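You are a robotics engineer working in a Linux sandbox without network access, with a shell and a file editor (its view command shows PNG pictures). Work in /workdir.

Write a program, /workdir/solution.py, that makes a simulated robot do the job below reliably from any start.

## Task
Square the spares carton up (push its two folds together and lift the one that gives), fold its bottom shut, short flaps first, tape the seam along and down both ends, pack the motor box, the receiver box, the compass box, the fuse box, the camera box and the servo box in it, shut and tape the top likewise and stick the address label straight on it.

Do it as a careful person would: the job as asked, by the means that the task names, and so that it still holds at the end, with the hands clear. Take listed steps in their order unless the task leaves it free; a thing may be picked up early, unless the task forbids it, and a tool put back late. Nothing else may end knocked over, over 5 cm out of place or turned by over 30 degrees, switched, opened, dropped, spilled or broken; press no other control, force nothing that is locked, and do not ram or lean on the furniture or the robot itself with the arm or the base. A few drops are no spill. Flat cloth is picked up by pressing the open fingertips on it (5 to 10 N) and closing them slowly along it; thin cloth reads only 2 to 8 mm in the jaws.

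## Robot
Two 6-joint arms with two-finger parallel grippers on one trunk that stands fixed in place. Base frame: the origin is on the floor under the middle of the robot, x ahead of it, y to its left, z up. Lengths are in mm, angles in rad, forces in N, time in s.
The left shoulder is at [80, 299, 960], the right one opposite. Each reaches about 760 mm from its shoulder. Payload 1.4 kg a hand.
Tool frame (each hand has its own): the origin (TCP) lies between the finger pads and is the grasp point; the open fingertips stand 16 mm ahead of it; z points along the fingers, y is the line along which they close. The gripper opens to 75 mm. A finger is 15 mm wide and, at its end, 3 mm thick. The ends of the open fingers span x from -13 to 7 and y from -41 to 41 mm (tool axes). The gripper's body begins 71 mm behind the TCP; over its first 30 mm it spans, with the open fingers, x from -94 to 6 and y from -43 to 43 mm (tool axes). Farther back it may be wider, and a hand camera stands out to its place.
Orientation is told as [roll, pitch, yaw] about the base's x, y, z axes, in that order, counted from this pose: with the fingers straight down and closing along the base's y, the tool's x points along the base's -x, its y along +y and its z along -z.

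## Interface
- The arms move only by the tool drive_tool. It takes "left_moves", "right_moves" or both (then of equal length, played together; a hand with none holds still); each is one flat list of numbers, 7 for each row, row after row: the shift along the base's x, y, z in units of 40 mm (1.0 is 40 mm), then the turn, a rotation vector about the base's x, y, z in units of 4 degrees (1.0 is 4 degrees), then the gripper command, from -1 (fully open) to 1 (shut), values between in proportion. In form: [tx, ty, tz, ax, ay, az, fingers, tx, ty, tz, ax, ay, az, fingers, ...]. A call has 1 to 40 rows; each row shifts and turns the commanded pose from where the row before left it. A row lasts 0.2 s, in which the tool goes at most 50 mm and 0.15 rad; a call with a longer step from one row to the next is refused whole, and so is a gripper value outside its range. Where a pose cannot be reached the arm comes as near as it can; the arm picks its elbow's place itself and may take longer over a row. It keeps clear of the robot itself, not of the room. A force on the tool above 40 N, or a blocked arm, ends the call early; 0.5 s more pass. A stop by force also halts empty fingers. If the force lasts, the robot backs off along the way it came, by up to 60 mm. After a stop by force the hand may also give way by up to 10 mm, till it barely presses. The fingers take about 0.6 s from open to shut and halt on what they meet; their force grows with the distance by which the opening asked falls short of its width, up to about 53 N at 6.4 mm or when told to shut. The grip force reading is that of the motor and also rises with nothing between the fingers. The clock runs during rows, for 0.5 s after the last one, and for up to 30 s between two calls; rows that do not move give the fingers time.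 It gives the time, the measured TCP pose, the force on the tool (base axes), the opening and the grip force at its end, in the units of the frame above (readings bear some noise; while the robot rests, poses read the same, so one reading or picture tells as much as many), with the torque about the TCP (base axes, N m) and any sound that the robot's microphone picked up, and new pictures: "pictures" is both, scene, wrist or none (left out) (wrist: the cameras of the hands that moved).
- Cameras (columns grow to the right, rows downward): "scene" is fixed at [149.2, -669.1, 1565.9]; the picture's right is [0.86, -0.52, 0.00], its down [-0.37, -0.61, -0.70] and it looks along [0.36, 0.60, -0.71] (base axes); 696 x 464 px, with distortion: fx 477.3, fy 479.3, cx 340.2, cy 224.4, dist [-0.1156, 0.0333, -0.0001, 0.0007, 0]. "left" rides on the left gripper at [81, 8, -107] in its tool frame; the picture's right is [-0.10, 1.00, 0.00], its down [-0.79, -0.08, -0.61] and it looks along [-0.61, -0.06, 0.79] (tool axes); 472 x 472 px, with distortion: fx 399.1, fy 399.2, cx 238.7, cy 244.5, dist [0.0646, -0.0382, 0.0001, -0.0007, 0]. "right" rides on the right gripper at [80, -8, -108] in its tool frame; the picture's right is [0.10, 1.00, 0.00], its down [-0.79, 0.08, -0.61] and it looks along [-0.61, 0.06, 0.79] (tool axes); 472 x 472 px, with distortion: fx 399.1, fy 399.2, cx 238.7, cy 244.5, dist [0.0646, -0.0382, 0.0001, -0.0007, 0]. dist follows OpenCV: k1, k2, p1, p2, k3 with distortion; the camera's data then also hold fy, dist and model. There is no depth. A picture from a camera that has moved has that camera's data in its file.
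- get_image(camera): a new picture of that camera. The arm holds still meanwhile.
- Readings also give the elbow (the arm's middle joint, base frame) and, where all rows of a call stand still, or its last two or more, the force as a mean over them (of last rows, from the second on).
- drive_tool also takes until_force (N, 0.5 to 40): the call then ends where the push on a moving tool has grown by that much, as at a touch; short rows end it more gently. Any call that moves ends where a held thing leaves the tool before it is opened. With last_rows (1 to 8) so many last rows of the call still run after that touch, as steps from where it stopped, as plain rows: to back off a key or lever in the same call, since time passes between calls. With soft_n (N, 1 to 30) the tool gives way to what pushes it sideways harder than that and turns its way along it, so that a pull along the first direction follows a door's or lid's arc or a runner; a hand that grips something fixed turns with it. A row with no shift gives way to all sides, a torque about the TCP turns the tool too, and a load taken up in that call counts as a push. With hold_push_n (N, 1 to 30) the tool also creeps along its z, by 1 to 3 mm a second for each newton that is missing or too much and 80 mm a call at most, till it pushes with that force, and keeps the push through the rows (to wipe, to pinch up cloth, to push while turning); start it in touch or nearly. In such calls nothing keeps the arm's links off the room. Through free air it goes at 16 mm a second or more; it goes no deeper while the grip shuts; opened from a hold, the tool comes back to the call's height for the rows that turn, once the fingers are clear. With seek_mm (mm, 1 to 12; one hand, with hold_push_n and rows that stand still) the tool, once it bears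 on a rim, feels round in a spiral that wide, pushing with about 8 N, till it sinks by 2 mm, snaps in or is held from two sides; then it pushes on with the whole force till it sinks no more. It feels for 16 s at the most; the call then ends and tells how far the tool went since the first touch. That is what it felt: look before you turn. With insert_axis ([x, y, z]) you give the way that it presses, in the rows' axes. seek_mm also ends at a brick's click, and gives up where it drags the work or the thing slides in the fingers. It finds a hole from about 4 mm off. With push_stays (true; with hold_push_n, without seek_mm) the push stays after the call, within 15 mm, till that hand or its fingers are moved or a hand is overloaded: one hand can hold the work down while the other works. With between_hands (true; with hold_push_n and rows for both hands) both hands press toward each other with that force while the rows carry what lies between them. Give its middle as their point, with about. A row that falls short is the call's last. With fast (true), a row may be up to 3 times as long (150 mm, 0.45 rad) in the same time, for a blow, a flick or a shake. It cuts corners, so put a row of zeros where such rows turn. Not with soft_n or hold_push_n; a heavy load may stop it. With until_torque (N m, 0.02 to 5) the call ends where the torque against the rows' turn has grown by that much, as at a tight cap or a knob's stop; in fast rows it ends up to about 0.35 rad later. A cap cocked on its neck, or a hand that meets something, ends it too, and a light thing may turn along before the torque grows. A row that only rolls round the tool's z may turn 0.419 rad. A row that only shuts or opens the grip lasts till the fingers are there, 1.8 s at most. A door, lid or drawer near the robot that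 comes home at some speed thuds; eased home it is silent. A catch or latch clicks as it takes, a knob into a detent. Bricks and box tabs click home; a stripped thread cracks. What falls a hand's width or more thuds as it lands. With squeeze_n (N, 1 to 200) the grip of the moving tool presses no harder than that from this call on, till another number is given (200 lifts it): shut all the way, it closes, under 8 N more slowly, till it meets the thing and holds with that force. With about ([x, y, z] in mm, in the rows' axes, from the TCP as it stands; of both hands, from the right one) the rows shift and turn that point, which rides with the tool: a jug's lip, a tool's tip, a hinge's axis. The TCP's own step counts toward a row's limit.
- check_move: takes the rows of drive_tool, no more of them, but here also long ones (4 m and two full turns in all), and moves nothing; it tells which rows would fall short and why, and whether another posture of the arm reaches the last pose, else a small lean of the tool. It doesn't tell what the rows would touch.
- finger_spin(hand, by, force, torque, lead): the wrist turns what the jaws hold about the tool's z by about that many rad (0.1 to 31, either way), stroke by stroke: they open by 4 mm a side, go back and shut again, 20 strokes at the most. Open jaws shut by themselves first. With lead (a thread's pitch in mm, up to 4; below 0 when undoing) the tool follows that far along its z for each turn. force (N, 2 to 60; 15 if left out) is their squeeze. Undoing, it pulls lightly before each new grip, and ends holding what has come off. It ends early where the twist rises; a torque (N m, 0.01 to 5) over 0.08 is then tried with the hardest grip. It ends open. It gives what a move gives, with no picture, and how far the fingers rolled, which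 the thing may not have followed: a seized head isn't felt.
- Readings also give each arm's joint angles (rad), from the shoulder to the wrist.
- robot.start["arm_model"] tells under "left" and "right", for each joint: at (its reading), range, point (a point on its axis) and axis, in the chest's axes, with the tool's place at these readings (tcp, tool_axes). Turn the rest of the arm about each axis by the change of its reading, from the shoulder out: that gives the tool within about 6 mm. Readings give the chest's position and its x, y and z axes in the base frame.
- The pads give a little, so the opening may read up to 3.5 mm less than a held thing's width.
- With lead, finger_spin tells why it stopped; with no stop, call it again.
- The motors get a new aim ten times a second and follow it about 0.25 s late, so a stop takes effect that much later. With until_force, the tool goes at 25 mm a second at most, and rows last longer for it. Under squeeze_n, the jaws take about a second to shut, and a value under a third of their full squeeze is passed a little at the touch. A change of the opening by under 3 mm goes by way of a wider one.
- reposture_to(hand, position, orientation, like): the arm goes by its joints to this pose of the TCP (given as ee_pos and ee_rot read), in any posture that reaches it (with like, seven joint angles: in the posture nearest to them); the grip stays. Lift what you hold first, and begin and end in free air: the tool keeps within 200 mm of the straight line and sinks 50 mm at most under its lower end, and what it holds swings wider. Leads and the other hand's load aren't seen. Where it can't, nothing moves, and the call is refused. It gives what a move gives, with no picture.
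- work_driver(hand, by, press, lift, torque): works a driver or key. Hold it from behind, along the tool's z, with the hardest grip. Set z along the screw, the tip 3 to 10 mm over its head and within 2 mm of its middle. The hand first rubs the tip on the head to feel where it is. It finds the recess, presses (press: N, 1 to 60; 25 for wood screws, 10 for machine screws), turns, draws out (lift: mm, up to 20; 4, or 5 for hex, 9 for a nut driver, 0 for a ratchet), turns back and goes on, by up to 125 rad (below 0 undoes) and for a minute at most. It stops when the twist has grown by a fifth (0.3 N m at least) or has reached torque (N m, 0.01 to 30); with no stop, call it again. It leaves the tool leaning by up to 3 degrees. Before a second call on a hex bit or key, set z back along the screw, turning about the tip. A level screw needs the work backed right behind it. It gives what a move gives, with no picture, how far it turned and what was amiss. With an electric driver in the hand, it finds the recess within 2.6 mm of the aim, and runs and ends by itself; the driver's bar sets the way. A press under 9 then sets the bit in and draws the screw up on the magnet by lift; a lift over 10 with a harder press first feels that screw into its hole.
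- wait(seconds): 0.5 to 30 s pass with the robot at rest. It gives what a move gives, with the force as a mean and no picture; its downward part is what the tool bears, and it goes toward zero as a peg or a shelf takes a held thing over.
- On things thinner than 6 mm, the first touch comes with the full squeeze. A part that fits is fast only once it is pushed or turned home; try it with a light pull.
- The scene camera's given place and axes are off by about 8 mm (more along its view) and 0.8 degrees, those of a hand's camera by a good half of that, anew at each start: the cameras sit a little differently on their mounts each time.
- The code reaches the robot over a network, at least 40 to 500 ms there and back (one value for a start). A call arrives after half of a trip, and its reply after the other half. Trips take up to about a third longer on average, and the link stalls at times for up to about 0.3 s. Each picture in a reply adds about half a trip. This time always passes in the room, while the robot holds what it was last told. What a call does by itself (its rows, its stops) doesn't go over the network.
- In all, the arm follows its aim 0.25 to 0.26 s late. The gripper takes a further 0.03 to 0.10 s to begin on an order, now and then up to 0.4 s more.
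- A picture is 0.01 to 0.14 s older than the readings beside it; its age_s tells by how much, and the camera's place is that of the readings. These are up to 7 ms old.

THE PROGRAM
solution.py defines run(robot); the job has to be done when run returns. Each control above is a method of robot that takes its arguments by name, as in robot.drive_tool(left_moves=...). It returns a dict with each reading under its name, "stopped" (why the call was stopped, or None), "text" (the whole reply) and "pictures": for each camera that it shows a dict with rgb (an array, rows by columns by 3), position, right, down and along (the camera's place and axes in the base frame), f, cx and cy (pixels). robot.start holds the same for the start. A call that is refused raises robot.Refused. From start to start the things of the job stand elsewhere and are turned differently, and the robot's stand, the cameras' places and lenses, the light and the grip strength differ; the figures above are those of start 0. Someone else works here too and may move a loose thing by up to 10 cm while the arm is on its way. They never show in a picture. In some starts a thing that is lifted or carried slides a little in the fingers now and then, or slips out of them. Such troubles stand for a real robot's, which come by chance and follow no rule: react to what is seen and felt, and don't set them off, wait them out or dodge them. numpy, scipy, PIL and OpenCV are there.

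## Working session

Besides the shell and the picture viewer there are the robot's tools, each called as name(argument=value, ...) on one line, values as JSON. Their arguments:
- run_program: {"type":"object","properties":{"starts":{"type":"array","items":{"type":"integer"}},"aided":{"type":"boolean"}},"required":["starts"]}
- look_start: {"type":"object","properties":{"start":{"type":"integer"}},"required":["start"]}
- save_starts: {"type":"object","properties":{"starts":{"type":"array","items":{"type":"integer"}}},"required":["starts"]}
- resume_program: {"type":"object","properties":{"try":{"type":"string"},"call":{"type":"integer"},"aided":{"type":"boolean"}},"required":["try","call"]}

Start 0 reads:
clock: 0.0
left_ee_pos: [375.5, 288.5, 954.7]
left_ee_rot: [0.004, 0.002, 0.0]
left_ft_force: [-0.5, 0.1, -0.6]
left_torque: [-0.02, 0.04, 0.04]
left_width: 74.9
left_grip_force: 0.0
left_joint angles: [0.033, 0.34, 0.0, 1.525, 1.278, 1.574, 0.033]
left_elbow: [167.9, 296.1, 1209.0]
right_ee_pos: [268.5, -50.0, 954.7]
right_ee_rot: [-0.002, -0.003, 0.004]
right_ft_force: [0.7, 0.6, -0.7]
right_torque: [-0.02, -0.01, -0.01]
right_width: 74.9
right_grip_force: 0.1
right_joint angles: [0.782, 0.321, 0.0, 1.55, 1.269, 1.574, 0.778]
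right_elbow: [132.8, -227.1, 1210.0]
chest position: [-0.0, -0.1, 960.0]
chest axes: [[1.0, 0.0, 0.0], [0.0, 1.0, 0.0], [0.0, 0.0, 1.0]]
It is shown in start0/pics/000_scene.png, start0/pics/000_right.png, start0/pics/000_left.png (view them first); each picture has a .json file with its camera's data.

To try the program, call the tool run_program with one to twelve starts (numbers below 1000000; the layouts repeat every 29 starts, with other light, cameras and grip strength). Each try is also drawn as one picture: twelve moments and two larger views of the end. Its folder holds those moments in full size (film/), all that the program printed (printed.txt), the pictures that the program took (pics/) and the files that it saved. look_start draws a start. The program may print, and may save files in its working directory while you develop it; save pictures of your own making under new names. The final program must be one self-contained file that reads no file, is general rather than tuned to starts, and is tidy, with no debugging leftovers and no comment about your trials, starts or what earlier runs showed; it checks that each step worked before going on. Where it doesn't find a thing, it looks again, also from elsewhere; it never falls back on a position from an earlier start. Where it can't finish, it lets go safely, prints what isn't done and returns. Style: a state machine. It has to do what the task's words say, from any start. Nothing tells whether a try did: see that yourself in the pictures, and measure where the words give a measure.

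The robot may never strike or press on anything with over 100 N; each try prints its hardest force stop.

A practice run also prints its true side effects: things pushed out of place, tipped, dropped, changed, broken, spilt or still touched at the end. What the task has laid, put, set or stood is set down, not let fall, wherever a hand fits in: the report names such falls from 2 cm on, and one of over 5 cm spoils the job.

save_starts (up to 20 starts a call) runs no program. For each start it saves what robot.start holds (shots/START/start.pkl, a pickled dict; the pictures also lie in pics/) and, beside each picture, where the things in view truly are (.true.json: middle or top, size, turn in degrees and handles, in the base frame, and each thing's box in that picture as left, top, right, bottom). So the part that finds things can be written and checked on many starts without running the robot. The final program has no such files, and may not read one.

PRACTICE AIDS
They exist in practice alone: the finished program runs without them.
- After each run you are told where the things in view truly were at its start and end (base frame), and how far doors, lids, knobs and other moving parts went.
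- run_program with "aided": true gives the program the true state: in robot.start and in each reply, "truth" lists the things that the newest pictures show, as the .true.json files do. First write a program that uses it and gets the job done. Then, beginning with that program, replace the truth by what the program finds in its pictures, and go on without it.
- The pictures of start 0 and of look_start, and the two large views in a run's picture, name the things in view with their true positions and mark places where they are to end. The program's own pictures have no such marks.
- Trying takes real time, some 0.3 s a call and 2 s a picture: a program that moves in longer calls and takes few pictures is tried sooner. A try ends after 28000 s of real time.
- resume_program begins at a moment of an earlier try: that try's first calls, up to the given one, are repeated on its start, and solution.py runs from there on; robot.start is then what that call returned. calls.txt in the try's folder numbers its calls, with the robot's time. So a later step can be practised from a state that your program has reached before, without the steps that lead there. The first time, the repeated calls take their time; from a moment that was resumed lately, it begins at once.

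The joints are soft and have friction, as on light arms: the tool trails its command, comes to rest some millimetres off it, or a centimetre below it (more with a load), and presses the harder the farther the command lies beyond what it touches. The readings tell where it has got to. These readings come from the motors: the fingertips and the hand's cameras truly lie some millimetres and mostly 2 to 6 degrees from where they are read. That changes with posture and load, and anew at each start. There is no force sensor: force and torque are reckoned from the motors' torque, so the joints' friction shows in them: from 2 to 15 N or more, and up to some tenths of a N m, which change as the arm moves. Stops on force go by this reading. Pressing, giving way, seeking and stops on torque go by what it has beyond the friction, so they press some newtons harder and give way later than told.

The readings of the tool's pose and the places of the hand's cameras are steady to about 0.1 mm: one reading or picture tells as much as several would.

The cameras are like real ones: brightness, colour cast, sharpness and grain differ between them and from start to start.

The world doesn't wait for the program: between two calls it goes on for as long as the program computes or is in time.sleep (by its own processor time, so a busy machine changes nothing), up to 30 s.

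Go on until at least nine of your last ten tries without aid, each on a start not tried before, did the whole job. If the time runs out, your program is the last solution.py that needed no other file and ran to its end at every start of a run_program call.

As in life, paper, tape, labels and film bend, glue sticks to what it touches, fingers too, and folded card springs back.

```bash
cd /workdir; ls -laR . | head -60; nproc; free -g; python3 -c "import cv2, scipy, numpy; print(cv2.__version__, scipy.__version__, numpy.__version__)"
```

```text
.:
total 16
drwxr-xr-x  4 agent agent 4096 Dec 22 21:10 .
drwxr-xr-x 22 root  root  4096 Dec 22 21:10 ..
drwxr-xr-x  2 agent agent 4096 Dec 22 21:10 pics
drwxr-xr-x  3 agent agent 4096 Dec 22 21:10 start0

./pics:
total 8
drwxr-xr-x 2 agent agent 4096 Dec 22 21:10 .
drwxr-xr-x 4 agent agent 4096 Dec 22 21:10 ..

./start0:
total 12
drwxr-xr-x 3 agent agent 4096 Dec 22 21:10 .
drwxr-xr-x 4 agent agent 4096 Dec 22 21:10 ..
drwxr-xr-x 2 agent agent 4096 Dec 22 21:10 pics

./start0/pics:
total 1032
drwxr-xr-x 2 agent agent   4096 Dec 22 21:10 .
drwxr-xr-x 3 agent agent   4096 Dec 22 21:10 ..
-rw-r--r-- 1 agent agent    276 Jan  1  1970 000_left.json
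-rw-r--r-- 1 agent agent 266922 Jan  1  1970 000_left.png
-rw-r--r-- 1 agent agent    275 Jan  1  1970 000_right.json
-rw-r--r-- 1 agent agent 290613 Jan  1  1970 000_right.png
-rw-r--r-- 1 agent agent    276 Jan  1  1970 000_scene.json
-rw-r--r-- 1 agent agent 472446 Jan  1  1970 000_scene.png
2
               total        used        free      shared  buff/cache   available
Mem:               3           0           3           0           0           3
Swap:              0           0           0
4.12.0 1.16.1 2.3.5
```

View /workdir/start0/pics/000_scene.png

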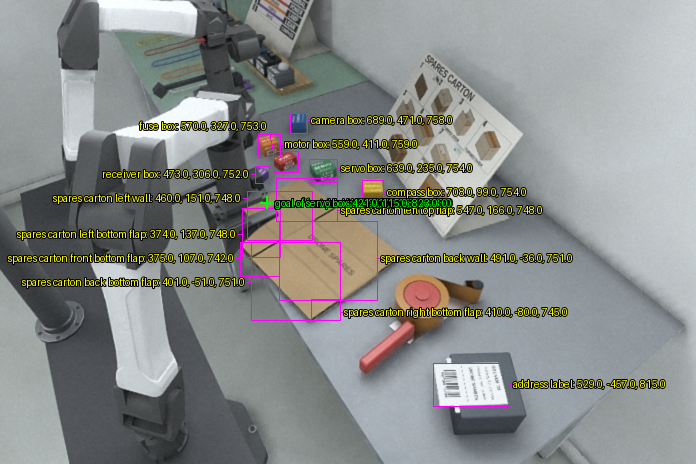

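View /workdir/start0/pics/000_right.png

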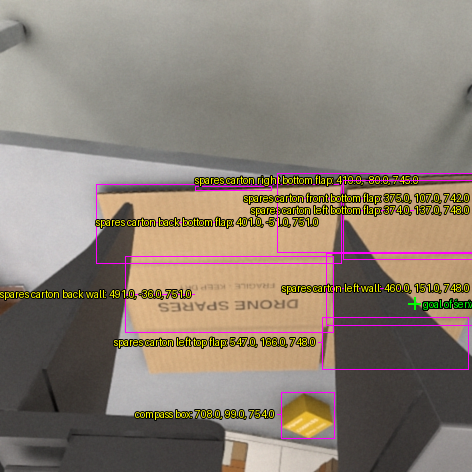

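View /workdir/start0/pics/000_left.png

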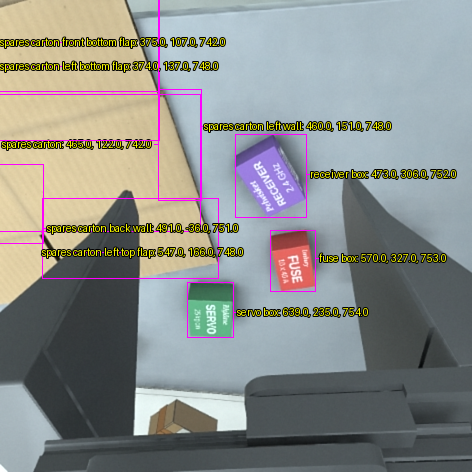

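save_starts(starts=[0,1,2,3,4,5,6,7,8,9,10,11,12,13,14,15,16,17,18,19])

```text
shots/0: start.pkl, pics/000_scene.true.json, pics/000_right.true.json, pics/000_left.true.json
shots/1: start.pkl, pics/000_scene.true.json, pics/000_right.true.json, pics/000_left.true.json
shots/2: start.pkl, pics/000_scene.true.json, pics/000_right.true.json, pics/000_left.true.json
shots/3: start.pkl, pics/000_scene.true.json, pics/000_right.true.json, pics/000_left.true.json
shots/4: start.pkl, pics/000_scene.true.json, pics/000_right.true.json, pics/000_left.true.json
shots/5: start.pkl, pics/000_scene.true.json, pics/000_right.true.json, pics/000_left.true.json
shots/6: start.pkl, pics/000_scene.true.json, pics/000_right.true.json, pics/000_left.true.json
shots/7: start.pkl, pics/000_scene.true.json, pics/000_right.true.json, pics/000_left.true.json
shots/8: start.pkl, pics/000_scene.true.json, pics/000_right.true.json, pics/000_left.true.json
shots/9: start.pkl, pics/000_scene.true.json, pics/000_right.true.json, pics/000_left.true.json
shots/10: start.pkl, pics/000_scene.true.json, pics/000_right.true.json, pics/000_left.true.json
shots/11: start.pkl, pics/000_scene.true.json, pics/000_right.true.json, pics/000_left.true.json
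shots/12: start.pkl, pics/000_scene.true.json, pics/000_right.true.json, pics/000_left.true.json
shots/13: start.pkl, pics/000_scene.true.json, pics/000_right.true.json, pics/000_left.true.json
shots/14: start.pkl, pics/000_scene.true.json, pics/000_right.true.json, pics/000_left.true.json
shots/15: start.pkl, pics/000_scene.true.json, pics/000_right.true.json, pics/000_left.true.json
shots/16: start.pkl, pics/000_scene.true.json, pics/000_right.true.json, pics/000_left.true.json
shots/17: start.pkl, pics/000_scene.true.json, pics/000_right.true.json, pics/000_left.true.json
shots/18: start.pkl, pics/000_scene.true.json, pics/000_right.true.json, pics/000_left.true.json
shots/19: start.pkl, pics/000_scene.true.json, pics/000_right.true.json, pics/000_left.true.json
```

```bash
cd /workdir; cat start0/pics/*.json; ls -R shots | head -30
```

```text
{"position": [295.6, 296.2, 1061.6], "right": [0.0993, 0.9951, 0.0038], "down": [0.7875, -0.0809, 0.6109], "along": [0.6082, -0.0576, -0.7917], "f": 399.1, "cx": 238.7, "cy": 244.5, "fy": 399.2, "dist": [0.0646, -0.0382, 0.0001, -0.0007, 0], "model": "radial", "age_s": 0.046}{"position": [188.4, -58.3, 1062.5], "right": [-0.1004, 0.9949, -0.0018], "down": [0.784, 0.0802, 0.6155], "along": [0.6126, 0.0603, -0.7881], "f": 399.1, "cx": 238.7, "cy": 244.5, "fy": 399.2, "dist": [0.0646, -0.0382, 0.0001, -0.0007, 0], "model": "radial", "age_s": 0.039}{"position": [149.2, -669.1, 1565.9], "right": [0.8569, -0.5155, 0.0], "down": [-0.3656, -0.6078, -0.7049], "along": [0.3634, 0.6041, -0.7093], "f": 477.3, "cx": 340.2, "cy": 224.4, "fy": 479.3, "dist": [-0.1156, 0.0333, -0.0001, 0.0007, 0], "model": "radial", "age_s": 0.081}shots:
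0
1
10
11
12
13
14
15
16
17
18
19
2
3
4
5
6
7
8
9

shots/0:
pics
start.pkl

shots/0/pics:
000_left.json
000_left.png
000_left.true.json
```

```bash
cd /workdir; ls shots/0/pics; python3 -c "
import json,pickle
for c in ['scene','left','right']:
    d=json.load(open(f'shots/0/pics/000_{c}.true.json'))
    print(c, type(d))
    for t in (d if isinstance(d,list) else d.items()): print('  ',t)
s=pickle.load(open('shots/0/start.pkl','rb'))
for k,v in s.items():
    if k!='pictures': print(k,':',v)
print(s['pictures']['scene'].keys())
"
```

```text
000_left.json
000_left.png
000_left.true.json
000_right.json
000_right.png
000_right.true.json
000_scene.json
000_scene.png
000_scene.true.json
scene <class 'dict'>
   ('time_s', 0.0)
   ('things', [{'name': 'spares carton', 'centre': [465.0, 122.0, 742.0], 'size': [220.0, 101.0, 4.0], 'yaw': -81.0, 'tilt': 0, 'foot_top_z': [740.0, 743.0]}, {'name': 'motor box', 'centre': [559.0, 411.0, 759.0], 'size': [46.0, 46.0, 38.0], 'yaw': -7.0, 'tilt': 0, 'foot_top_z': [740.0, 778.0], 'box': [258, 134, 280, 157]}, {'name': 'spares carton inside', 'top': [421.0, 115.0, 823.0], 'size': [208.0, 148.0], 'yaw': -81.0}, {'name': 'receiver box', 'centre': [473.0, 306.0, 752.0], 'size': [58.0, 38.0, 24.0], 'yaw': -152.0, 'tilt': 0, 'foot_top_z': [740.0, 764.0], 'box': [255, 166, 269, 183]}, {'name': 'compass box', 'centre': [708.0, 99.0, 754.0], 'size': [50.0, 50.0, 28.0], 'yaw': 151.0, 'tilt': 0, 'foot_top_z': [740.0, 768.0], 'box': [362, 180, 383, 201]}, {'name': 'fuse box', 'centre': [570.0, 327.0, 753.0], 'size': [56.0, 36.0, 26.0], 'yaw': 9.0, 'tilt': 0, 'foot_top_z': [740.0, 766.0], 'box': [273, 151, 298, 172]}, {'name': 'camera box', 'centre': [689.0, 471.0, 758.0], 'size': [56.0, 44.0, 36.0], 'yaw': 60.0, 'tilt': 0, 'foot_top_z': [740.0, 776.0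], 'box': [290, 113, 307, 133]}, {'name': 'servo box', 'centre': [639.0, 235.0, 754.0], 'size': [60.0, 48.0, 28.0], 'yaw': -5.0, 'tilt': 0, 'foot_top_z': [740.0, 768.0], 'box': [309, 159, 337, 182]}, {'name': 'address label', 'centre': [529.0, -457.0, 815.0], 'size': [76.0, 114.0, 0.0], 'yaw': -121.0, 'tilt': 0, 'foot_top_z': [814.0, 816.0], 'box': [433, 363, 509, 406]}, {'name': 'spares carton back bottom flap', 'centre': [401.0, -51.0, 751.0], 'handles': [[375.0, -91.0, 751.0]], 'moves': 'turns', 'axis': [0.16, -0.99, 0.0], 'pivot': [441.0, -44.0, 751.0], 'now': 0.0, 'shut_open': [90.0, 0.0], 'box': [251, 242, 340, 320]}, {'name': 'spares carton right bottom flap', 'centre': [410.0, -80.0, 745.0], 'handles': [[374.0, -60.0, 744.0]], 'moves': 'turns', 'axis': [-0.16, 0.99, -0.03], 'pivot': [450.0, -73.0, 745.0], 'now': -0.0, 'shut_open': [90.0, 0.0], 'box': [311, 299, 340, 320]}, {'name': 'spares carton left bottom flap', 'centre': [374.0, 137.0, 748.0], 'handles': [[347.0, 107.0, 749.0]], 'moves': 'turns', 'axis': [0.16, -0.99, 0.03], 'pivot': [414.0, 144.0, 748.0], 'now': 0.0, 'shut_open': [90.0, 0.0], 'box': [242, 208, 280, 257]}, {'name': 'spares carton left wall', 'centre': [460.0, 151.0, 748.0], 'moves': 'turns', 'axis': [-0.99, -0.16, 0.0], 'pivot': [474.0, 73.0, 749.0], 'now': 2.0, 'shut_open': [90.0, 0.0], 'box': [247, 191, 312, 240]}, {'name': 'spares carton front bottom flap', 'centre': [375.0, 107.0, 742.0], 'handles': [[338.0, 137.0, 742.0]], 'moves': 'turns', 'axis': [-0.16, 0.99, 0.0], 'pivot': [415.0, 114.0, 742.0], 'now': 0.0, 'shut_open': [90.0, 0.0], 'box': [240, 242, 279, 276]}, {'name': 'spares carton left top flap', 'centre': [547.0, 166.0, 748.0], 'handles': [[579.0, 171.0, 748.0]], 'moves': 'turns', 'axis': [-0.16, 0.99, -0.03], 'pivot': [507.0,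 159.0, 748.0], 'now': 0.0, 'shut_open': [90.0, 0.0], 'box': [276, 178, 337, 221]}, {'name': 'spares carton back wall', 'centre': [491.0, -36.0, 751.0], 'moves': 'turns', 'axis': [-0.99, -0.16, 0.0], 'pivot': [509.0, -145.0, 749.0], 'now': 178.0, 'shut_open': [90.0, 0.0], 'box': [279, 221, 377, 300]}])
left <class 'dict'>
   ('time_s', 0.0)
   ('things', [{'name': 'spares carton', 'centre': [465.0, 122.0, 742.0], 'size': [220.0, 101.0, 4.0], 'yaw': -81.0, 'tilt': 0, 'foot_top_z': [740.0, 743.0], 'box': [158, 89, 201, 200]}, {'name': 'motor box', 'centre': [559.0, 411.0, 759.0], 'size': [46.0, 46.0, 38.0], 'yaw': -7.0, 'tilt': 0, 'foot_top_z': [740.0, 778.0]}, {'name': 'spares carton inside', 'top': [421.0, 115.0, 823.0], 'size': [208.0, 148.0], 'yaw': -81.0}, {'name': 'receiver box', 'centre': [473.0, 306.0, 752.0], 'size': [58.0, 38.0, 24.0], 'yaw': -152.0, 'tilt': 0, 'foot_top_z': [740.0, 764.0], 'box': [235, 134, 306, 217]}, {'name': 'compass box', 'centre': [708.0, 99.0, 754.0], 'size': [50.0, 50.0, 28.0], 'yaw': 151.0, 'tilt': 0, 'foot_top_z': [740.0, 768.0]}, {'name': 'fuse box', 'centre': [570.0, 327.0, 753.0], 'size': [56.0, 36.0, 26.0], 'yaw': 9.0, 'tilt': 0, 'foot_top_z': [740.0, 766.0], 'box': [270, 230, 315, 291]}, {'name': 'camera box', 'centre': [689.0, 471.0, 758.0], 'size': [56.0, 44.0, 36.0], 'yaw': 60.0, 'tilt': 0, 'foot_top_z': [740.0, 776.0]}, {'name': 'servo box', 'centre': [639.0, 235.0, 754.0], 'size': [60.0, 48.0, 28.0], 'yaw': -5.0, 'tilt': 0, 'foot_top_z': [740.0, 768.0], 'box': [187, 282, 233, 337]}, {'name': 'address label', 'centre': [529.0, -457.0, 815.0], 'size': [76.0, 114.0, 0.0], 'yaw': -121.0, 'tilt': 0, 'foot_top_z': [814.0, 816.0]}, {'name': 'spares carton back bottom flap', 'centre': [401.0, -51.0, 751.0], 'handles': [[375.0, -91.0,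 751.0]], 'moves': 'turns', 'axis': [0.16, -0.99, 0.0], 'pivot': [441.0, -44.0, 751.0], 'now': 0.0, 'shut_open': [90.0, 0.0]}, {'name': 'spares carton right bottom flap', 'centre': [410.0, -80.0, 745.0], 'handles': [[374.0, -60.0, 744.0]], 'moves': 'turns', 'axis': [-0.16, 0.99, -0.03], 'pivot': [450.0, -73.0, 745.0], 'now': -0.0, 'shut_open': [90.0, 0.0]}, {'name': 'spares carton left bottom flap', 'centre': [374.0, 137.0, 748.0], 'handles': [[347.0, 107.0, 749.0]], 'moves': 'turns', 'axis': [0.16, -0.99, 0.03], 'pivot': [414.0, 144.0, 748.0], 'now': 0.0, 'shut_open': [90.0, 0.0], 'box': [-9, -3, 159, 140]}, {'name': 'spares carton left wall', 'centre': [460.0, 151.0, 748.0], 'moves': 'turns', 'axis': [-0.99, -0.16, 0.0], 'pivot': [474.0, 73.0, 749.0], 'now': 2.0, 'shut_open': [90.0, 0.0], 'box': [-8, 94, 200, 231]}, {'name': 'spares carton front bottom flap', 'centre': [375.0, 107.0, 742.0], 'handles': [[338.0, 137.0, 742.0]], 'moves': 'turns', 'axis': [-0.16, 0.99, 0.0], 'pivot': [415.0, 114.0, 742.0], 'now': 0.0, 'shut_open': [90.0, 0.0], 'box': [-9, -3, 158, 91]}, {'name': 'spares carton left top flap', 'centre': [547.0, 166.0, 748.0], 'handles': [[579.0, 171.0, 748.0]], 'moves': 'turns', 'axis': [-0.16, 0.99, -0.03], 'pivot': [507.0, 159.0, 748.0], 'now': 0.0, 'shut_open': [90.0, 0.0], 'box': [42, 198, 218, 278]}, {'name': 'spares carton back wall', 'centre': [491.0, -36.0, 751.0], 'moves': 'turns', 'axis': [-0.99, -0.16, 0.0], 'pivot': [509.0, -145.0, 749.0], 'now': 178.0, 'shut_open': [90.0, 0.0], 'box': [-8, 164, 43, 243]}])
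right <class 'dict'>
   ('time_s', 0.0)
   ('things', [{'name': 'spares carton', 'centre': [465.0, 122.0, 742.0], 'size': [220.0, 101.0, 4.0], 'yaw': -81.0, 'tilt': 0, 'foot_top_z': [740.0, 743.0]}, {'name': 'motor box', 'centre': [559.0, 411.0, 759.0], 'size': [46.0, 46.0, 38.0], 'yaw': -7.0, 'tilt': 0, 'foot_top_z': [740.0, 778.0]}, {'name': 'spares carton inside', 'top': [421.0, 115.0, 823.0], 'size': [208.0, 148.0], 'yaw': -81.0}, {'name': 'receiver box', 'centre': [473.0, 306.0, 752.0], 'size': [58.0, 38.0, 24.0], 'yaw': -152.0, 'tilt': 0, 'foot_top_z': [740.0, 764.0]}, {'name': 'compass box', 'centre': [708.0, 99.0, 754.0], 'size': [50.0, 50.0, 28.0], 'yaw': 151.0, 'tilt': 0, 'foot_top_z': [740.0, 768.0], 'box': [281, 392, 334, 438]}, {'name': 'fuse box', 'centre': [570.0, 327.0, 753.0], 'size': [56.0, 36.0, 26.0], 'yaw': 9.0, 'tilt': 0, 'foot_top_z': [740.0, 766.0]}, {'name': 'camera box', 'centre': [689.0, 471.0, 758.0], 'size': [56.0, 44.0, 36.0], 'yaw': 60.0, 'tilt': 0, 'foot_top_z': [740.0, 776.0]}, {'name': 'servo box', 'centre': [639.0, 235.0, 754.0], 'size': [60.0, 48.0, 28.0], 'yaw': -5.0, 'tilt': 0, 'foot_top_z': [740.0, 768.0]}, {'name': 'address label', 'centre': [529.0, -457.0, 815.0], 'size': [76.0, 114.0, 0.0], 'yaw': -121.0, 'tilt': 0, 'foot_top_z': [814.0, 816.0]}, {'name': 'spares carton back bottom flap', 'centre': [401.0, -51.0, 751.0], 'handles': [[375.0, -91.0, 751.0]], 'moves': 'turns', 'axis': [0.16, -0.99, 0.0], 'pivot': [441.0, -44.0, 751.0], 'now': 0.0, 'shut_open': [90.0, 0.0], 'box': [96, 184, 341, 263]}, {'name': 'spares carton right bottom flap', 'centre': [410.0, -80.0, 745.0], 'handles': [[374.0, -60.0, 744.0]], 'moves': 'turns', 'axis': [-0.16, 0.99, -0.03], 'pivot': [450.0, -73.0, 745.0], 'now': -0.0, 'shut_open': [90.0, 0.0], 'box':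 [195, 186, 271, 190]}, {'name': 'spares carton left bottom flap', 'centre': [374.0, 137.0, 748.0], 'handles': [[347.0, 107.0, 749.0]], 'moves': 'turns', 'axis': [0.16, -0.99, 0.03], 'pivot': [414.0, 144.0, 748.0], 'now': 0.0, 'shut_open': [90.0, 0.0], 'box': [343, 180, 484, 259]}, {'name': 'spares carton left wall', 'centre': [460.0, 151.0, 748.0], 'moves': 'turns', 'axis': [-0.99, -0.16, 0.0], 'pivot': [474.0, 73.0, 749.0], 'now': 2.0, 'shut_open': [90.0, 0.0], 'box': [326, 253, 484, 325]}, {'name': 'spares carton front bottom flap', 'centre': [375.0, 107.0, 742.0], 'handles': [[338.0, 137.0, 742.0]], 'moves': 'turns', 'axis': [-0.16, 0.99, 0.0], 'pivot': [415.0, 114.0, 742.0], 'now': 0.0, 'shut_open': [90.0, 0.0], 'box': [277, 173, 484, 252]}, {'name': 'spares carton left top flap', 'centre': [547.0, 166.0, 748.0], 'handles': [[579.0, 171.0, 748.0]], 'moves': 'turns', 'axis': [-0.16, 0.99, -0.03], 'pivot': [507.0, 159.0, 748.0], 'now': 0.0, 'shut_open': [90.0, 0.0], 'box': [322, 317, 468, 369]}, {'name': 'spares carton back wall', 'centre': [491.0, -36.0, 751.0], 'moves': 'turns', 'axis': [-0.99, -0.16, 0.0], 'pivot': [509.0, -145.0, 749.0], 'now': 178.0, 'shut_open': [90.0, 0.0], 'box': [125, 256, 333, 332]}])
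stopped : None
text : clock: 0.0
left_ee_pos: [375.5, 288.5, 954.7]
left_ee_rot: [0.004, 0.002, 0.0]
left_ft_force: [-0.5, 0.1, -0.6]
left_torque: [-0.02, 0.04, 0.04]
left_width: 74.9
left_grip_force: 0.0
left_joint angles: [0.033, 0.34, 0.0, 1.525, 1.278, 1.574, 0.033]
left_elbow: [167.9, 296.1, 1209.0]
right_ee_pos: [268.5, -50.0, 954.7]
right_ee_rot: [-0.002, -0.003, 0.004]
right_ft_force: [0.7, 0.6, -0.7]
right_torque: [-0.02, -0.01, -0.01]
right_width: 74.9
right_grip_force: 0.1
right_joint angles: [0.782, 0.321, 0.0, 1.55, 1.269, 1.574, 0.778]
right_elbow: [132.8, -227.1, 1210.0]
chest position: [-0.0, -0.1, 960.0]
chest axes: [[1.0, 0.0, 0.0], [0.0, 1.0, 0.0], [0.0, 0.0, 1.0]]
clock : 0.0
left_ee_pos : [375.5, 288.5, 954.7]
left_ee_rot : [0.004, 0.002, 0.0]
left_ft_force : [-0.5, 0.1, -0.6]
left_torque : [-0.02, 0.04, 0.04]
left_width : 74.9
left_grip_force : 0.0
left_joint angles : [0.033, 0.34, 0.0, 1.525, 1.278, 1.574, 0.033]
left_elbow : [167.9, 296.1, 1209.0]
right_ee_pos : [268.5, -50.0, 954.7]
right_ee_rot : [-0.002, -0.003, 0.004]
right_ft_force : [0.7, 0.6, -0.7]
right_torque : [-0.02, -0.01, -0.01]
right_width : 74.9
right_grip_force : 0.1
right_joint angles : [0.782, 0.321, 0.0, 1.55, 1.269, 1.574, 0.778]
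right_elbow : [132.8, -227.1, 1210.0]
chest position : [-0.0, -0.1, 960.0]
chest axes : [[1.0, 0.0, 0.0], [0.0, 1.0, 0.0], [0.0, 0.0, 1.0]]
arm_model : {'left': {'at': [0.03368, 0.34086, 0.0, 1.52577, 1.27688, 1.57394, 0.03334], 'range': [[-2.58309, 3.01942], [-1.53589, 2.05949], [0.0, 0.0], [0.03491, 3.05433], [-1.53589, 1.53589], [0.03491, 3.10669], [-2.05949, 2.05949]], 'point': [[60.0, 300.0, -40.9], [80.0, 299.3, 0.0], [80.0, 299.3, 0.0], [168.2, 296.3, 248.8], [419.9, 287.9, 234.8], [459.3, 286.6, 160.7], [419.7, 288.0, 125.5]], 'axis': [[0.0, 0.0, -1.0], [0.0336, 0.9994, 0.0], [0.0, 0.0, 0.0], [0.0336, 0.9994, 0.0], [0.0336, 0.9994, 0.0], [0.9994, -0.0336, -0.002], [0.0019, -0.0031, 1.0]], 'slides': [False, False, False, False, False, False, False], 'tcp': [375.5, 288.4, -5.5], 'tool_axes': [[-1.0, 0.0004, 0.0019], [0.0004, 1.0, 0.0031], [-0.0019, 0.0031, -1.0]]}, 'right': {'at': [0.78278, 0.32132, 0.0, 1.55003, 1.26938, 1.57516, 0.77842], 'range': [[-2.58309, 3.01942], [-1.53589, 2.05949], [0.0, 0.0], [0.03491, 3.05433], [-1.53589, 1.53589], [0.03491, 3.10669], [-2.05949, 2.05949]], 'point': [[60.0, -300.0, -40.9], [74.2, -285.9, 0.0], [74.2, -285.9, 0.0], [133.3, -227.1, 250.5], [311.8, -49.5, 235.3], [339.8, -21.6, 161.3], [312.0, -49.6, 126.0]], 'axis': [[0.0, 0.0, 1.0], [-0.7052, 0.709, 0.0], [0.0, 0.0, 0.0], [-0.7052, 0.709, 0.0], [-0.7052, 0.709, 0.0], [-0.709, -0.7052, -0.001], [0.0037, -0.0024, -1.0]], 'slides': [False, False, False, False, False, False, False], 'tcp': [268.5, -50.1, -5.2], 'tool_axes': [[-1.0, -0.0043, -0.0037], [-0.0043, 1.0, -0.0024], [0.0037, -0.0024, -1.0]]}}
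dict_keys(['position', 'right', 'down', 'along', 'f', 'cx', 'cy', 'fy', 'dist', 'model', 'age_s', 'rgb'])
```

```bash
cd /workdir; mkdir -p v; python3 -c "
import cv2
im=cv2.imread('shots/0/pics/000_scene.png')
cv2.imwrite('v/a.png',cv2.resize(im[30:464,200:600],None,fx=3,fy=3,interpolation=cv2.INTER_CUBIC))
"
```

```text
(no output)
```

View /workdir/v/a.png

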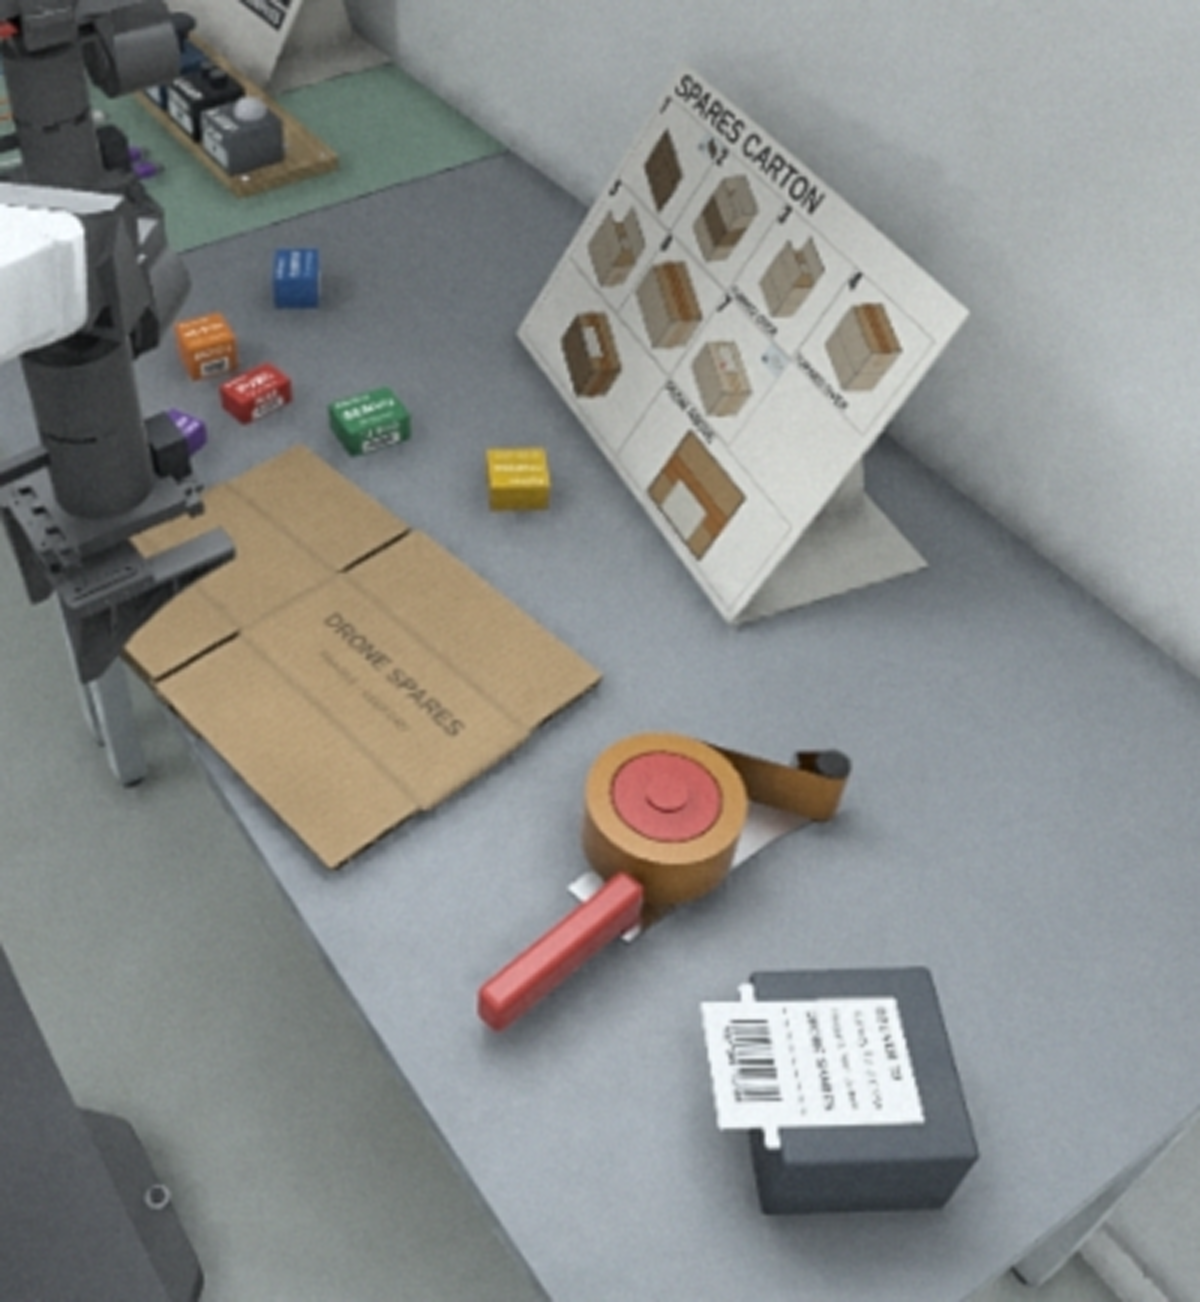

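```bash
cd /workdir; python3 -c "
import cv2, numpy as np
for k in range(2):
    ims=[cv2.imread(f'shots/{i}/pics/000_scene.png') for i in range(k*9+1,k*9+10)]
    print([i.shape for i in ims])
    cv2.imwrite(f'v/m{k}.png',np.vstack([np.hstack(ims[r*3:r*3+3]) for r in range(3)]))
"
python3 -c "
import json,pickle
for i in range(20):
    d=json.load(open(f'shots/{i}/pics/000_scene.true.json'))
    s=pickle.load(open(f'shots/{i}/start.pkl','rb'))
    print(i, s['pictures']['scene']['position'], s['left_ee_pos'], s['right_ee_pos'], s['chest position'])
    print('   ', [(t['name'].replace('spares carton','C').replace(' box',''),[int(x) for x in t.get('centre',t.get('top'))],[int(x) for x in t['size']],int(t['yaw'])) for t in d['things'] if 'size' in t and (i<4 or 'box' not in t['name'])])
"
```

```text
[(464, 696, 3), (464, 696, 3), (464, 696, 3), (464, 696, 3), (464, 696, 3), (464, 696, 3), (464, 696, 3), (464, 696, 3), (464, 696, 3)]
[(464, 696, 3), (464, 696, 3), (464, 696, 3), (464, 696, 3), (464, 696, 3), (464, 696, 3), (464, 696, 3), (464, 696, 3), (464, 696, 3)]
0 [ 149.2 -669.1 1565.9] [375.5, 288.5, 954.7] [268.5, -50.0, 954.7] [-0.0, -0.1, 960.0]
    [('C', [465, 122, 742], [220, 101, 4], -81), ('motor', [559, 411, 759], [46, 46, 38], -7), ('C inside', [421, 115, 823], [208, 148], -81), ('receiver', [473, 306, 752], [58, 38, 24], -152), ('compass', [708, 99, 754], [50, 50, 28], 151), ('fuse', [570, 327, 753], [56, 36, 26], 9), ('camera', [689, 471, 758], [56, 44, 36], 60), ('servo', [639, 235, 754], [60, 48, 28], -5), ('address label', [529, -457, 815], [76, 114, 0], -121)]
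1 [  85.1 -755.2 1969.8] [298.3, 369.1, 1024.7] [270.5, 10.4, 954.8] [-0.1, 0.1, 959.9]
    [('C', [505, 117, 742], [220, 101, 4], -102), ('motor', [462, 337, 759], [46, 46, 38], -79), ('C inside', [461, 127, 823], [208, 148], -102), ('receiver', [564, 432, 752], [58, 38, 24], 179), ('compass', [555, 529, 754], [50, 50, 28], 123), ('fuse', [488, 444, 753], [56, 36, 26], -124), ('camera', [383, 482, 758], [56, 44, 36], 82), ('servo', [625, 289, 754], [60, 48, 28], -67), ('address label', [600, -447, 815], [76, 114, 0], -113)]
2 [ 324.2 -757.2 1531.2] [332.8, 267.4, 1011.9] [269.3, -46.7, 955.2] [0.1, -0.0, 959.9]
    [('C', [505, 74, 742], [220, 101, 4], -84), ('motor', [395, 270, 759], [46, 46, 38], 100), ('C inside', [461, 70, 823], [208, 148], -84), ('receiver', [543, 374, 752], [58, 38, 24], -1), ('compass', [475, 282, 754], [50, 50, 28], 163), ('fuse', [568, 254, 753], [56, 36, 26], 117), ('camera', [663, 247, 758], [56, 44, 36], -13), ('servo', [673, 369, 754], [60, 48, 28], 74), ('address label', [625, -447, 815], [76, 114, 0], -93), ('red tape gun', [502, -271, 769], [307, 125, 58], 10)]
3 [ -76.5 1230.1 2078.6] [339.8, 394.9, 955.1] [272.5, 23.7, 954.3] [0.1, -0.0, 959.9]
    [('C', [400, 88, 742], [220, 101, 4], -118), ('motor', [319, 294, 759], [46, 46, 38], 159), ('C inside', [360, 109, 823], [208, 148], -118), ('receiver', [482, 379, 752], [58, 38, 24], -132), ('compass', [305, 372, 754], [50, 50, 28], 175), ('fuse', [567, 317, 753], [56, 36, 26], 10), ('camera', [324, 502, 758], [56, 44, 36], -67), ('servo', [565, 213, 754], [60, 48, 28], 94), ('address label', [446, -441, 815], [76, 114, 0], -119)]
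4 [ 279.7  675.9 1659.3] [215.0, 506.0, 996.8] [322.6, -82.1, 954.9] [0.1, 0.0, 959.9]
    [('C inside', [538, 45, 823], [208, 148], -178), ('address label', [676, -459, 815], [76, 114, 0], -89), ('red tape gun', [502, -271, 769], [307, 125, 58], 10)]
5 [ 355.8  895.6 1541.4] [308.4, 382.4, 999.3] [272.1, -4.1, 954.9] [0.1, -0.0, 960.0]
    [('C', [508, 184, 742], [220, 101, 4], -69), ('C inside', [466, 168, 823], [208, 148], -69), ('address label', [649, -413, 815], [76, 114, 0], -73), ('red tape gun', [502, -221, 769], [307, 125, 58], 10)]
6 [ 249.9  745.6 1613.2] [179.2, 531.2, 982.0] [272.1, 0.5, 955.1] [0.1, 0.0, 960.1]
    [('C', [367, 86, 742], [220, 101, 4], -86), ('C inside', [323, 83, 823], [208, 148], -86), ('address label', [503, -464, 815], [76, 114, 0], -78)]
7 [ -78.2 1556.  1769.4] [345.9, 347.0, 955.2] [272.4, -5.8, 955.1] [0.0, -0.1, 960.0]
    [('C', [299, 133, 742], [220, 101, 4], -73), ('C inside', [257, 121, 823], [208, 148], -73), ('address label', [477, -415, 815], [76, 114, 0], -61)]
8 [ 233.7  578.3 1728. ] [214.7, 510.8, 984.9] [272.6, -21.9, 954.8] [-0.3, 0.1, 960.0]
    [('C', [446, 35, 742], [220, 101, 4], 21), ('C inside', [461, -7, 823], [208, 148], 21), ('address label', [557, -489, 815], [76, 114, 0], -60), ('red tape gun', [502, -271, 769], [307, 125, 58], 10)]
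9 [ 148.1 -700.3 1519.7] [298.9, 312.8, 1005.8] [272.4, -17.5, 954.6] [0.1, 0.0, 960.0]
    [('C', [456, 120, 742], [220, 101, 4], -60), ('C inside', [418, 97, 823], [208, 148], -60), ('address label', [591, -422, 815], [76, 114, 0], -97)]
10 [ 293.9 -497.1 1697.2] [300.0, 332.2, 996.7] [269.4, 46.1, 954.8] [-0.1, -0.1, 960.0]
    [('C', [454, 188, 742], [220, 101, 4], -99), ('C inside', [410, 194, 823], [208, 148], -99), ('address label', [543, -393, 815], [76, 114, 0], -88)]
11 [  93.   649.9 1684.4] [222.3, 610.8, 954.7] [273.7, -10.0, 955.2] [-0.0, 0.1, 960.0]
    [('C', [488, 155, 742], [220, 101, 4], -90), ('C inside', [443, 155, 823], [208, 148], -90), ('address label', [573, -380, 815], [76, 114, 0], -90), ('red tape gun', [502, -221, 769], [307, 125, 58], 10)]
12 [ 350.6  766.  1546.9] [268.9, 289.5, 996.1] [272.1, -18.3, 954.9] [0.1, 0.1, 960.1]
    [('C', [514, 153, 742], [220, 101, 4], -102), ('C inside', [470, 162, 823], [208, 148], -102), ('address label', [629, -458, 815], [76, 114, 0], -110)]
13 [-171.2 1292.4 1834. ] [304.3, 285.4, 955.2] [297.0, -405.2, 952.6] [0.0, 0.1, 960.1]
    [('C', [388, 55, 742], [220, 101, 4], -90), ('C inside', [343, 55, 823], [208, 148], -90), ('address label', [473, -480, 815], [76, 114, 0], -90), ('red tape gun', [402, -321, 769], [307, 125, 58], 10), ('label feeder', [499, -480, 777], [120, 118, 75], -90)]
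14 [  59.6 -749.6 1461.8] [272.3, 283.5, 993.9] [271.7, -18.3, 980.9] [-0.0, -0.0, 960.1]
    [('C', [388, 82, 742], [220, 101, 4], -100), ('C inside', [344, 89, 823], [208, 148], -100), ('address label', [432, -447, 815], [76, 114, 0], -88)]
15 [ -136.7 -1474.   1795.7] [308.4, 245.4, 954.9] [271.1, -18.2, 978.3] [-0.1, 0.2, 960.1]
    [('C', [431, 83, 742], [220, 101, 4], -106), ('C inside', [388, 95, 823], [208, 148], -106), ('address label', [512, -509, 815], [76, 114, 0], -92)]
16 [ 255.9 -779.9 1590. ] [321.3, 228.9, 995.4] [319.6, -97.5, 978.1] [0.0, 0.1, 960.1]
    [('C', [478, 4, 742], [220, 101, 4], -91), ('C inside', [434, 4, 823], [208, 148], -91), ('address label', [483, -576, 815], [76, 114, 0], -93)]
17 [ 116.2  111.9 1851.5] [313.7, 397.4, 1020.6] [272.6, 26.1, 954.6] [0.0, -0.1, 960.0]
    [('C', [398, 206, 742], [220, 101, 4], -67), ('C inside', [357, 188, 823], [208, 148], -67), ('address label', [387, -388, 815], [76, 114, 0], -86), ('red tape gun', [402, -221, 769], [307, 125, 58], 10)]
18 [ 280.1 -823.5 1537.2] [347.0, 257.8, 955.2] [268.9, -47.8, 955.2] [0.1, -0.0, 959.9]
    [('C', [449, 7, 742], [220, 101, 4], -79), ('C inside', [406, -1, 823], [208, 148], -79), ('address label', [458, -548, 815], [76, 114, 0], -99)]
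19 [ 178.  -763.8 1586.4] [297.2, 261.2, 1011.7] [270.6, -29.7, 955.0] [0.0, -0.1, 960.0]
    [('C', [446, 93, 742], [220, 101, 4], -107), ('C inside', [403, 106, 823], [208, 148], -107), ('address label', [581, -496, 815], [76, 114, 0], -78)]
```

View /workdir/v/m0.png

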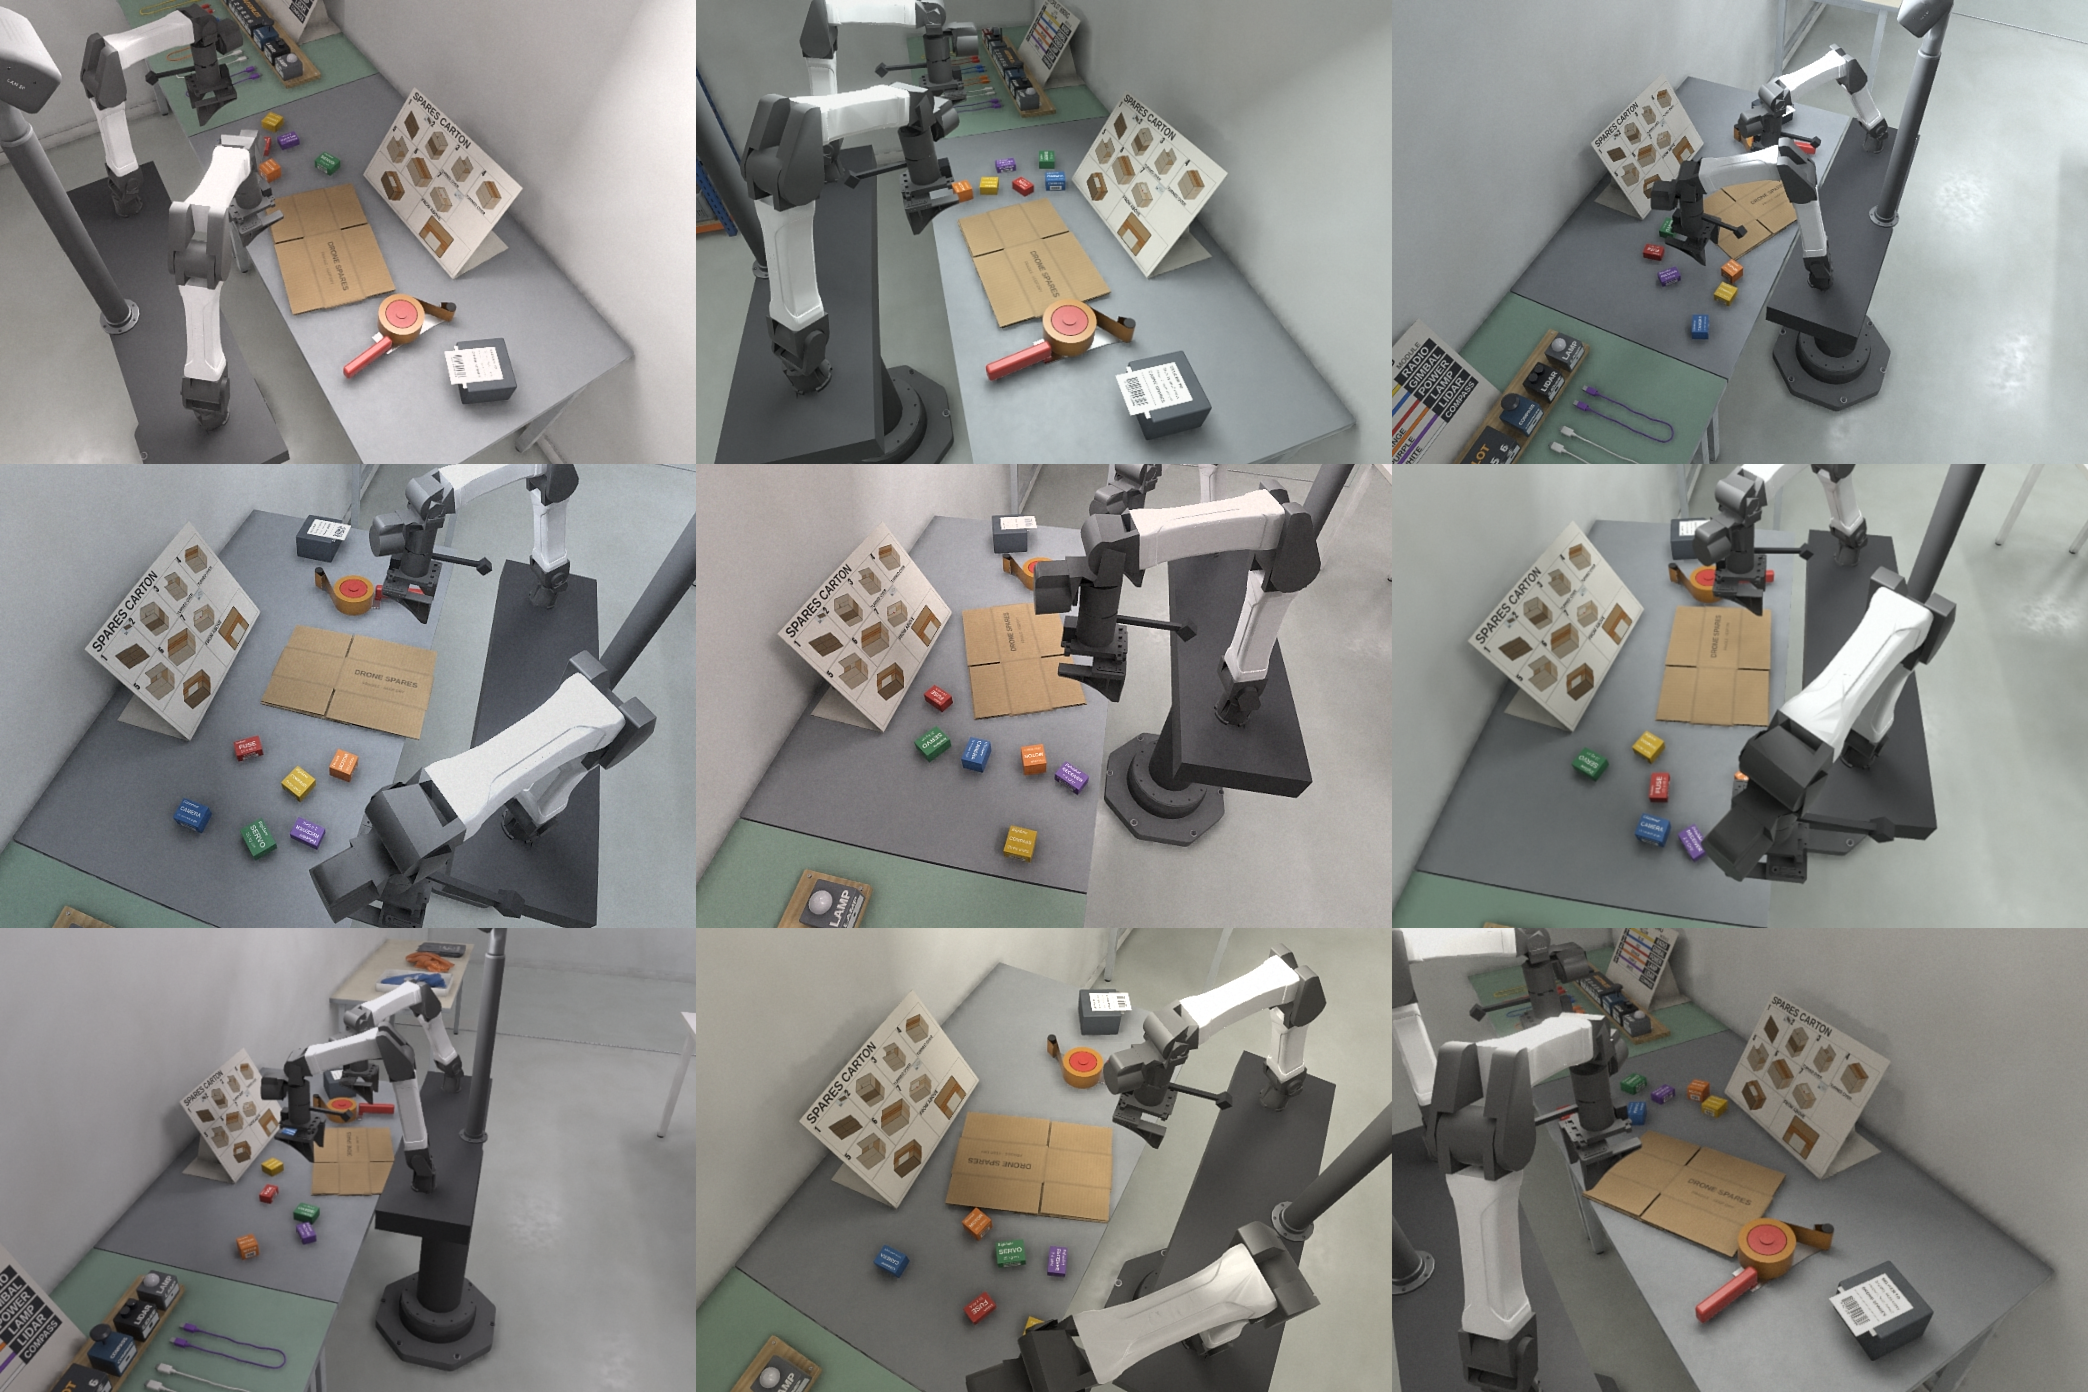

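save_starts(starts=[20,21,22,23,24,25,26,27,28,29,30,33])

```text
shots/20: start.pkl, pics/000_scene.true.json, pics/000_right.true.json, pics/000_left.true.json
shots/21: start.pkl, pics/000_scene.true.json, pics/000_right.true.json, pics/000_left.true.json
shots/22: start.pkl, pics/000_scene.true.json, pics/000_right.true.json, pics/000_left.true.json
shots/23: start.pkl, pics/000_scene.true.json, pics/000_right.true.json, pics/000_left.true.json
shots/24: start.pkl, pics/000_scene.true.json, pics/000_right.true.json, pics/000_left.true.json
shots/25: start.pkl, pics/000_scene.true.json, pics/000_right.true.json, pics/000_left.true.json
shots/26: start.pkl, pics/000_scene.true.json, pics/000_right.true.json, pics/000_left.true.json
shots/27: start.pkl, pics/000_scene.true.json, pics/000_right.true.json, pics/000_left.true.json
shots/28: start.pkl, pics/000_scene.true.json, pics/000_right.true.json, pics/000_left.true.json
shots/29: start.pkl, pics/000_scene.true.json, pics/000_right.true.json, pics/000_left.true.json
shots/30: start.pkl, pics/000_scene.true.json, pics/000_right.true.json, pics/000_left.true.json
shots/33: start.pkl, pics/000_scene.true.json, pics/000_right.true.json, pics/000_left.true.json
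```

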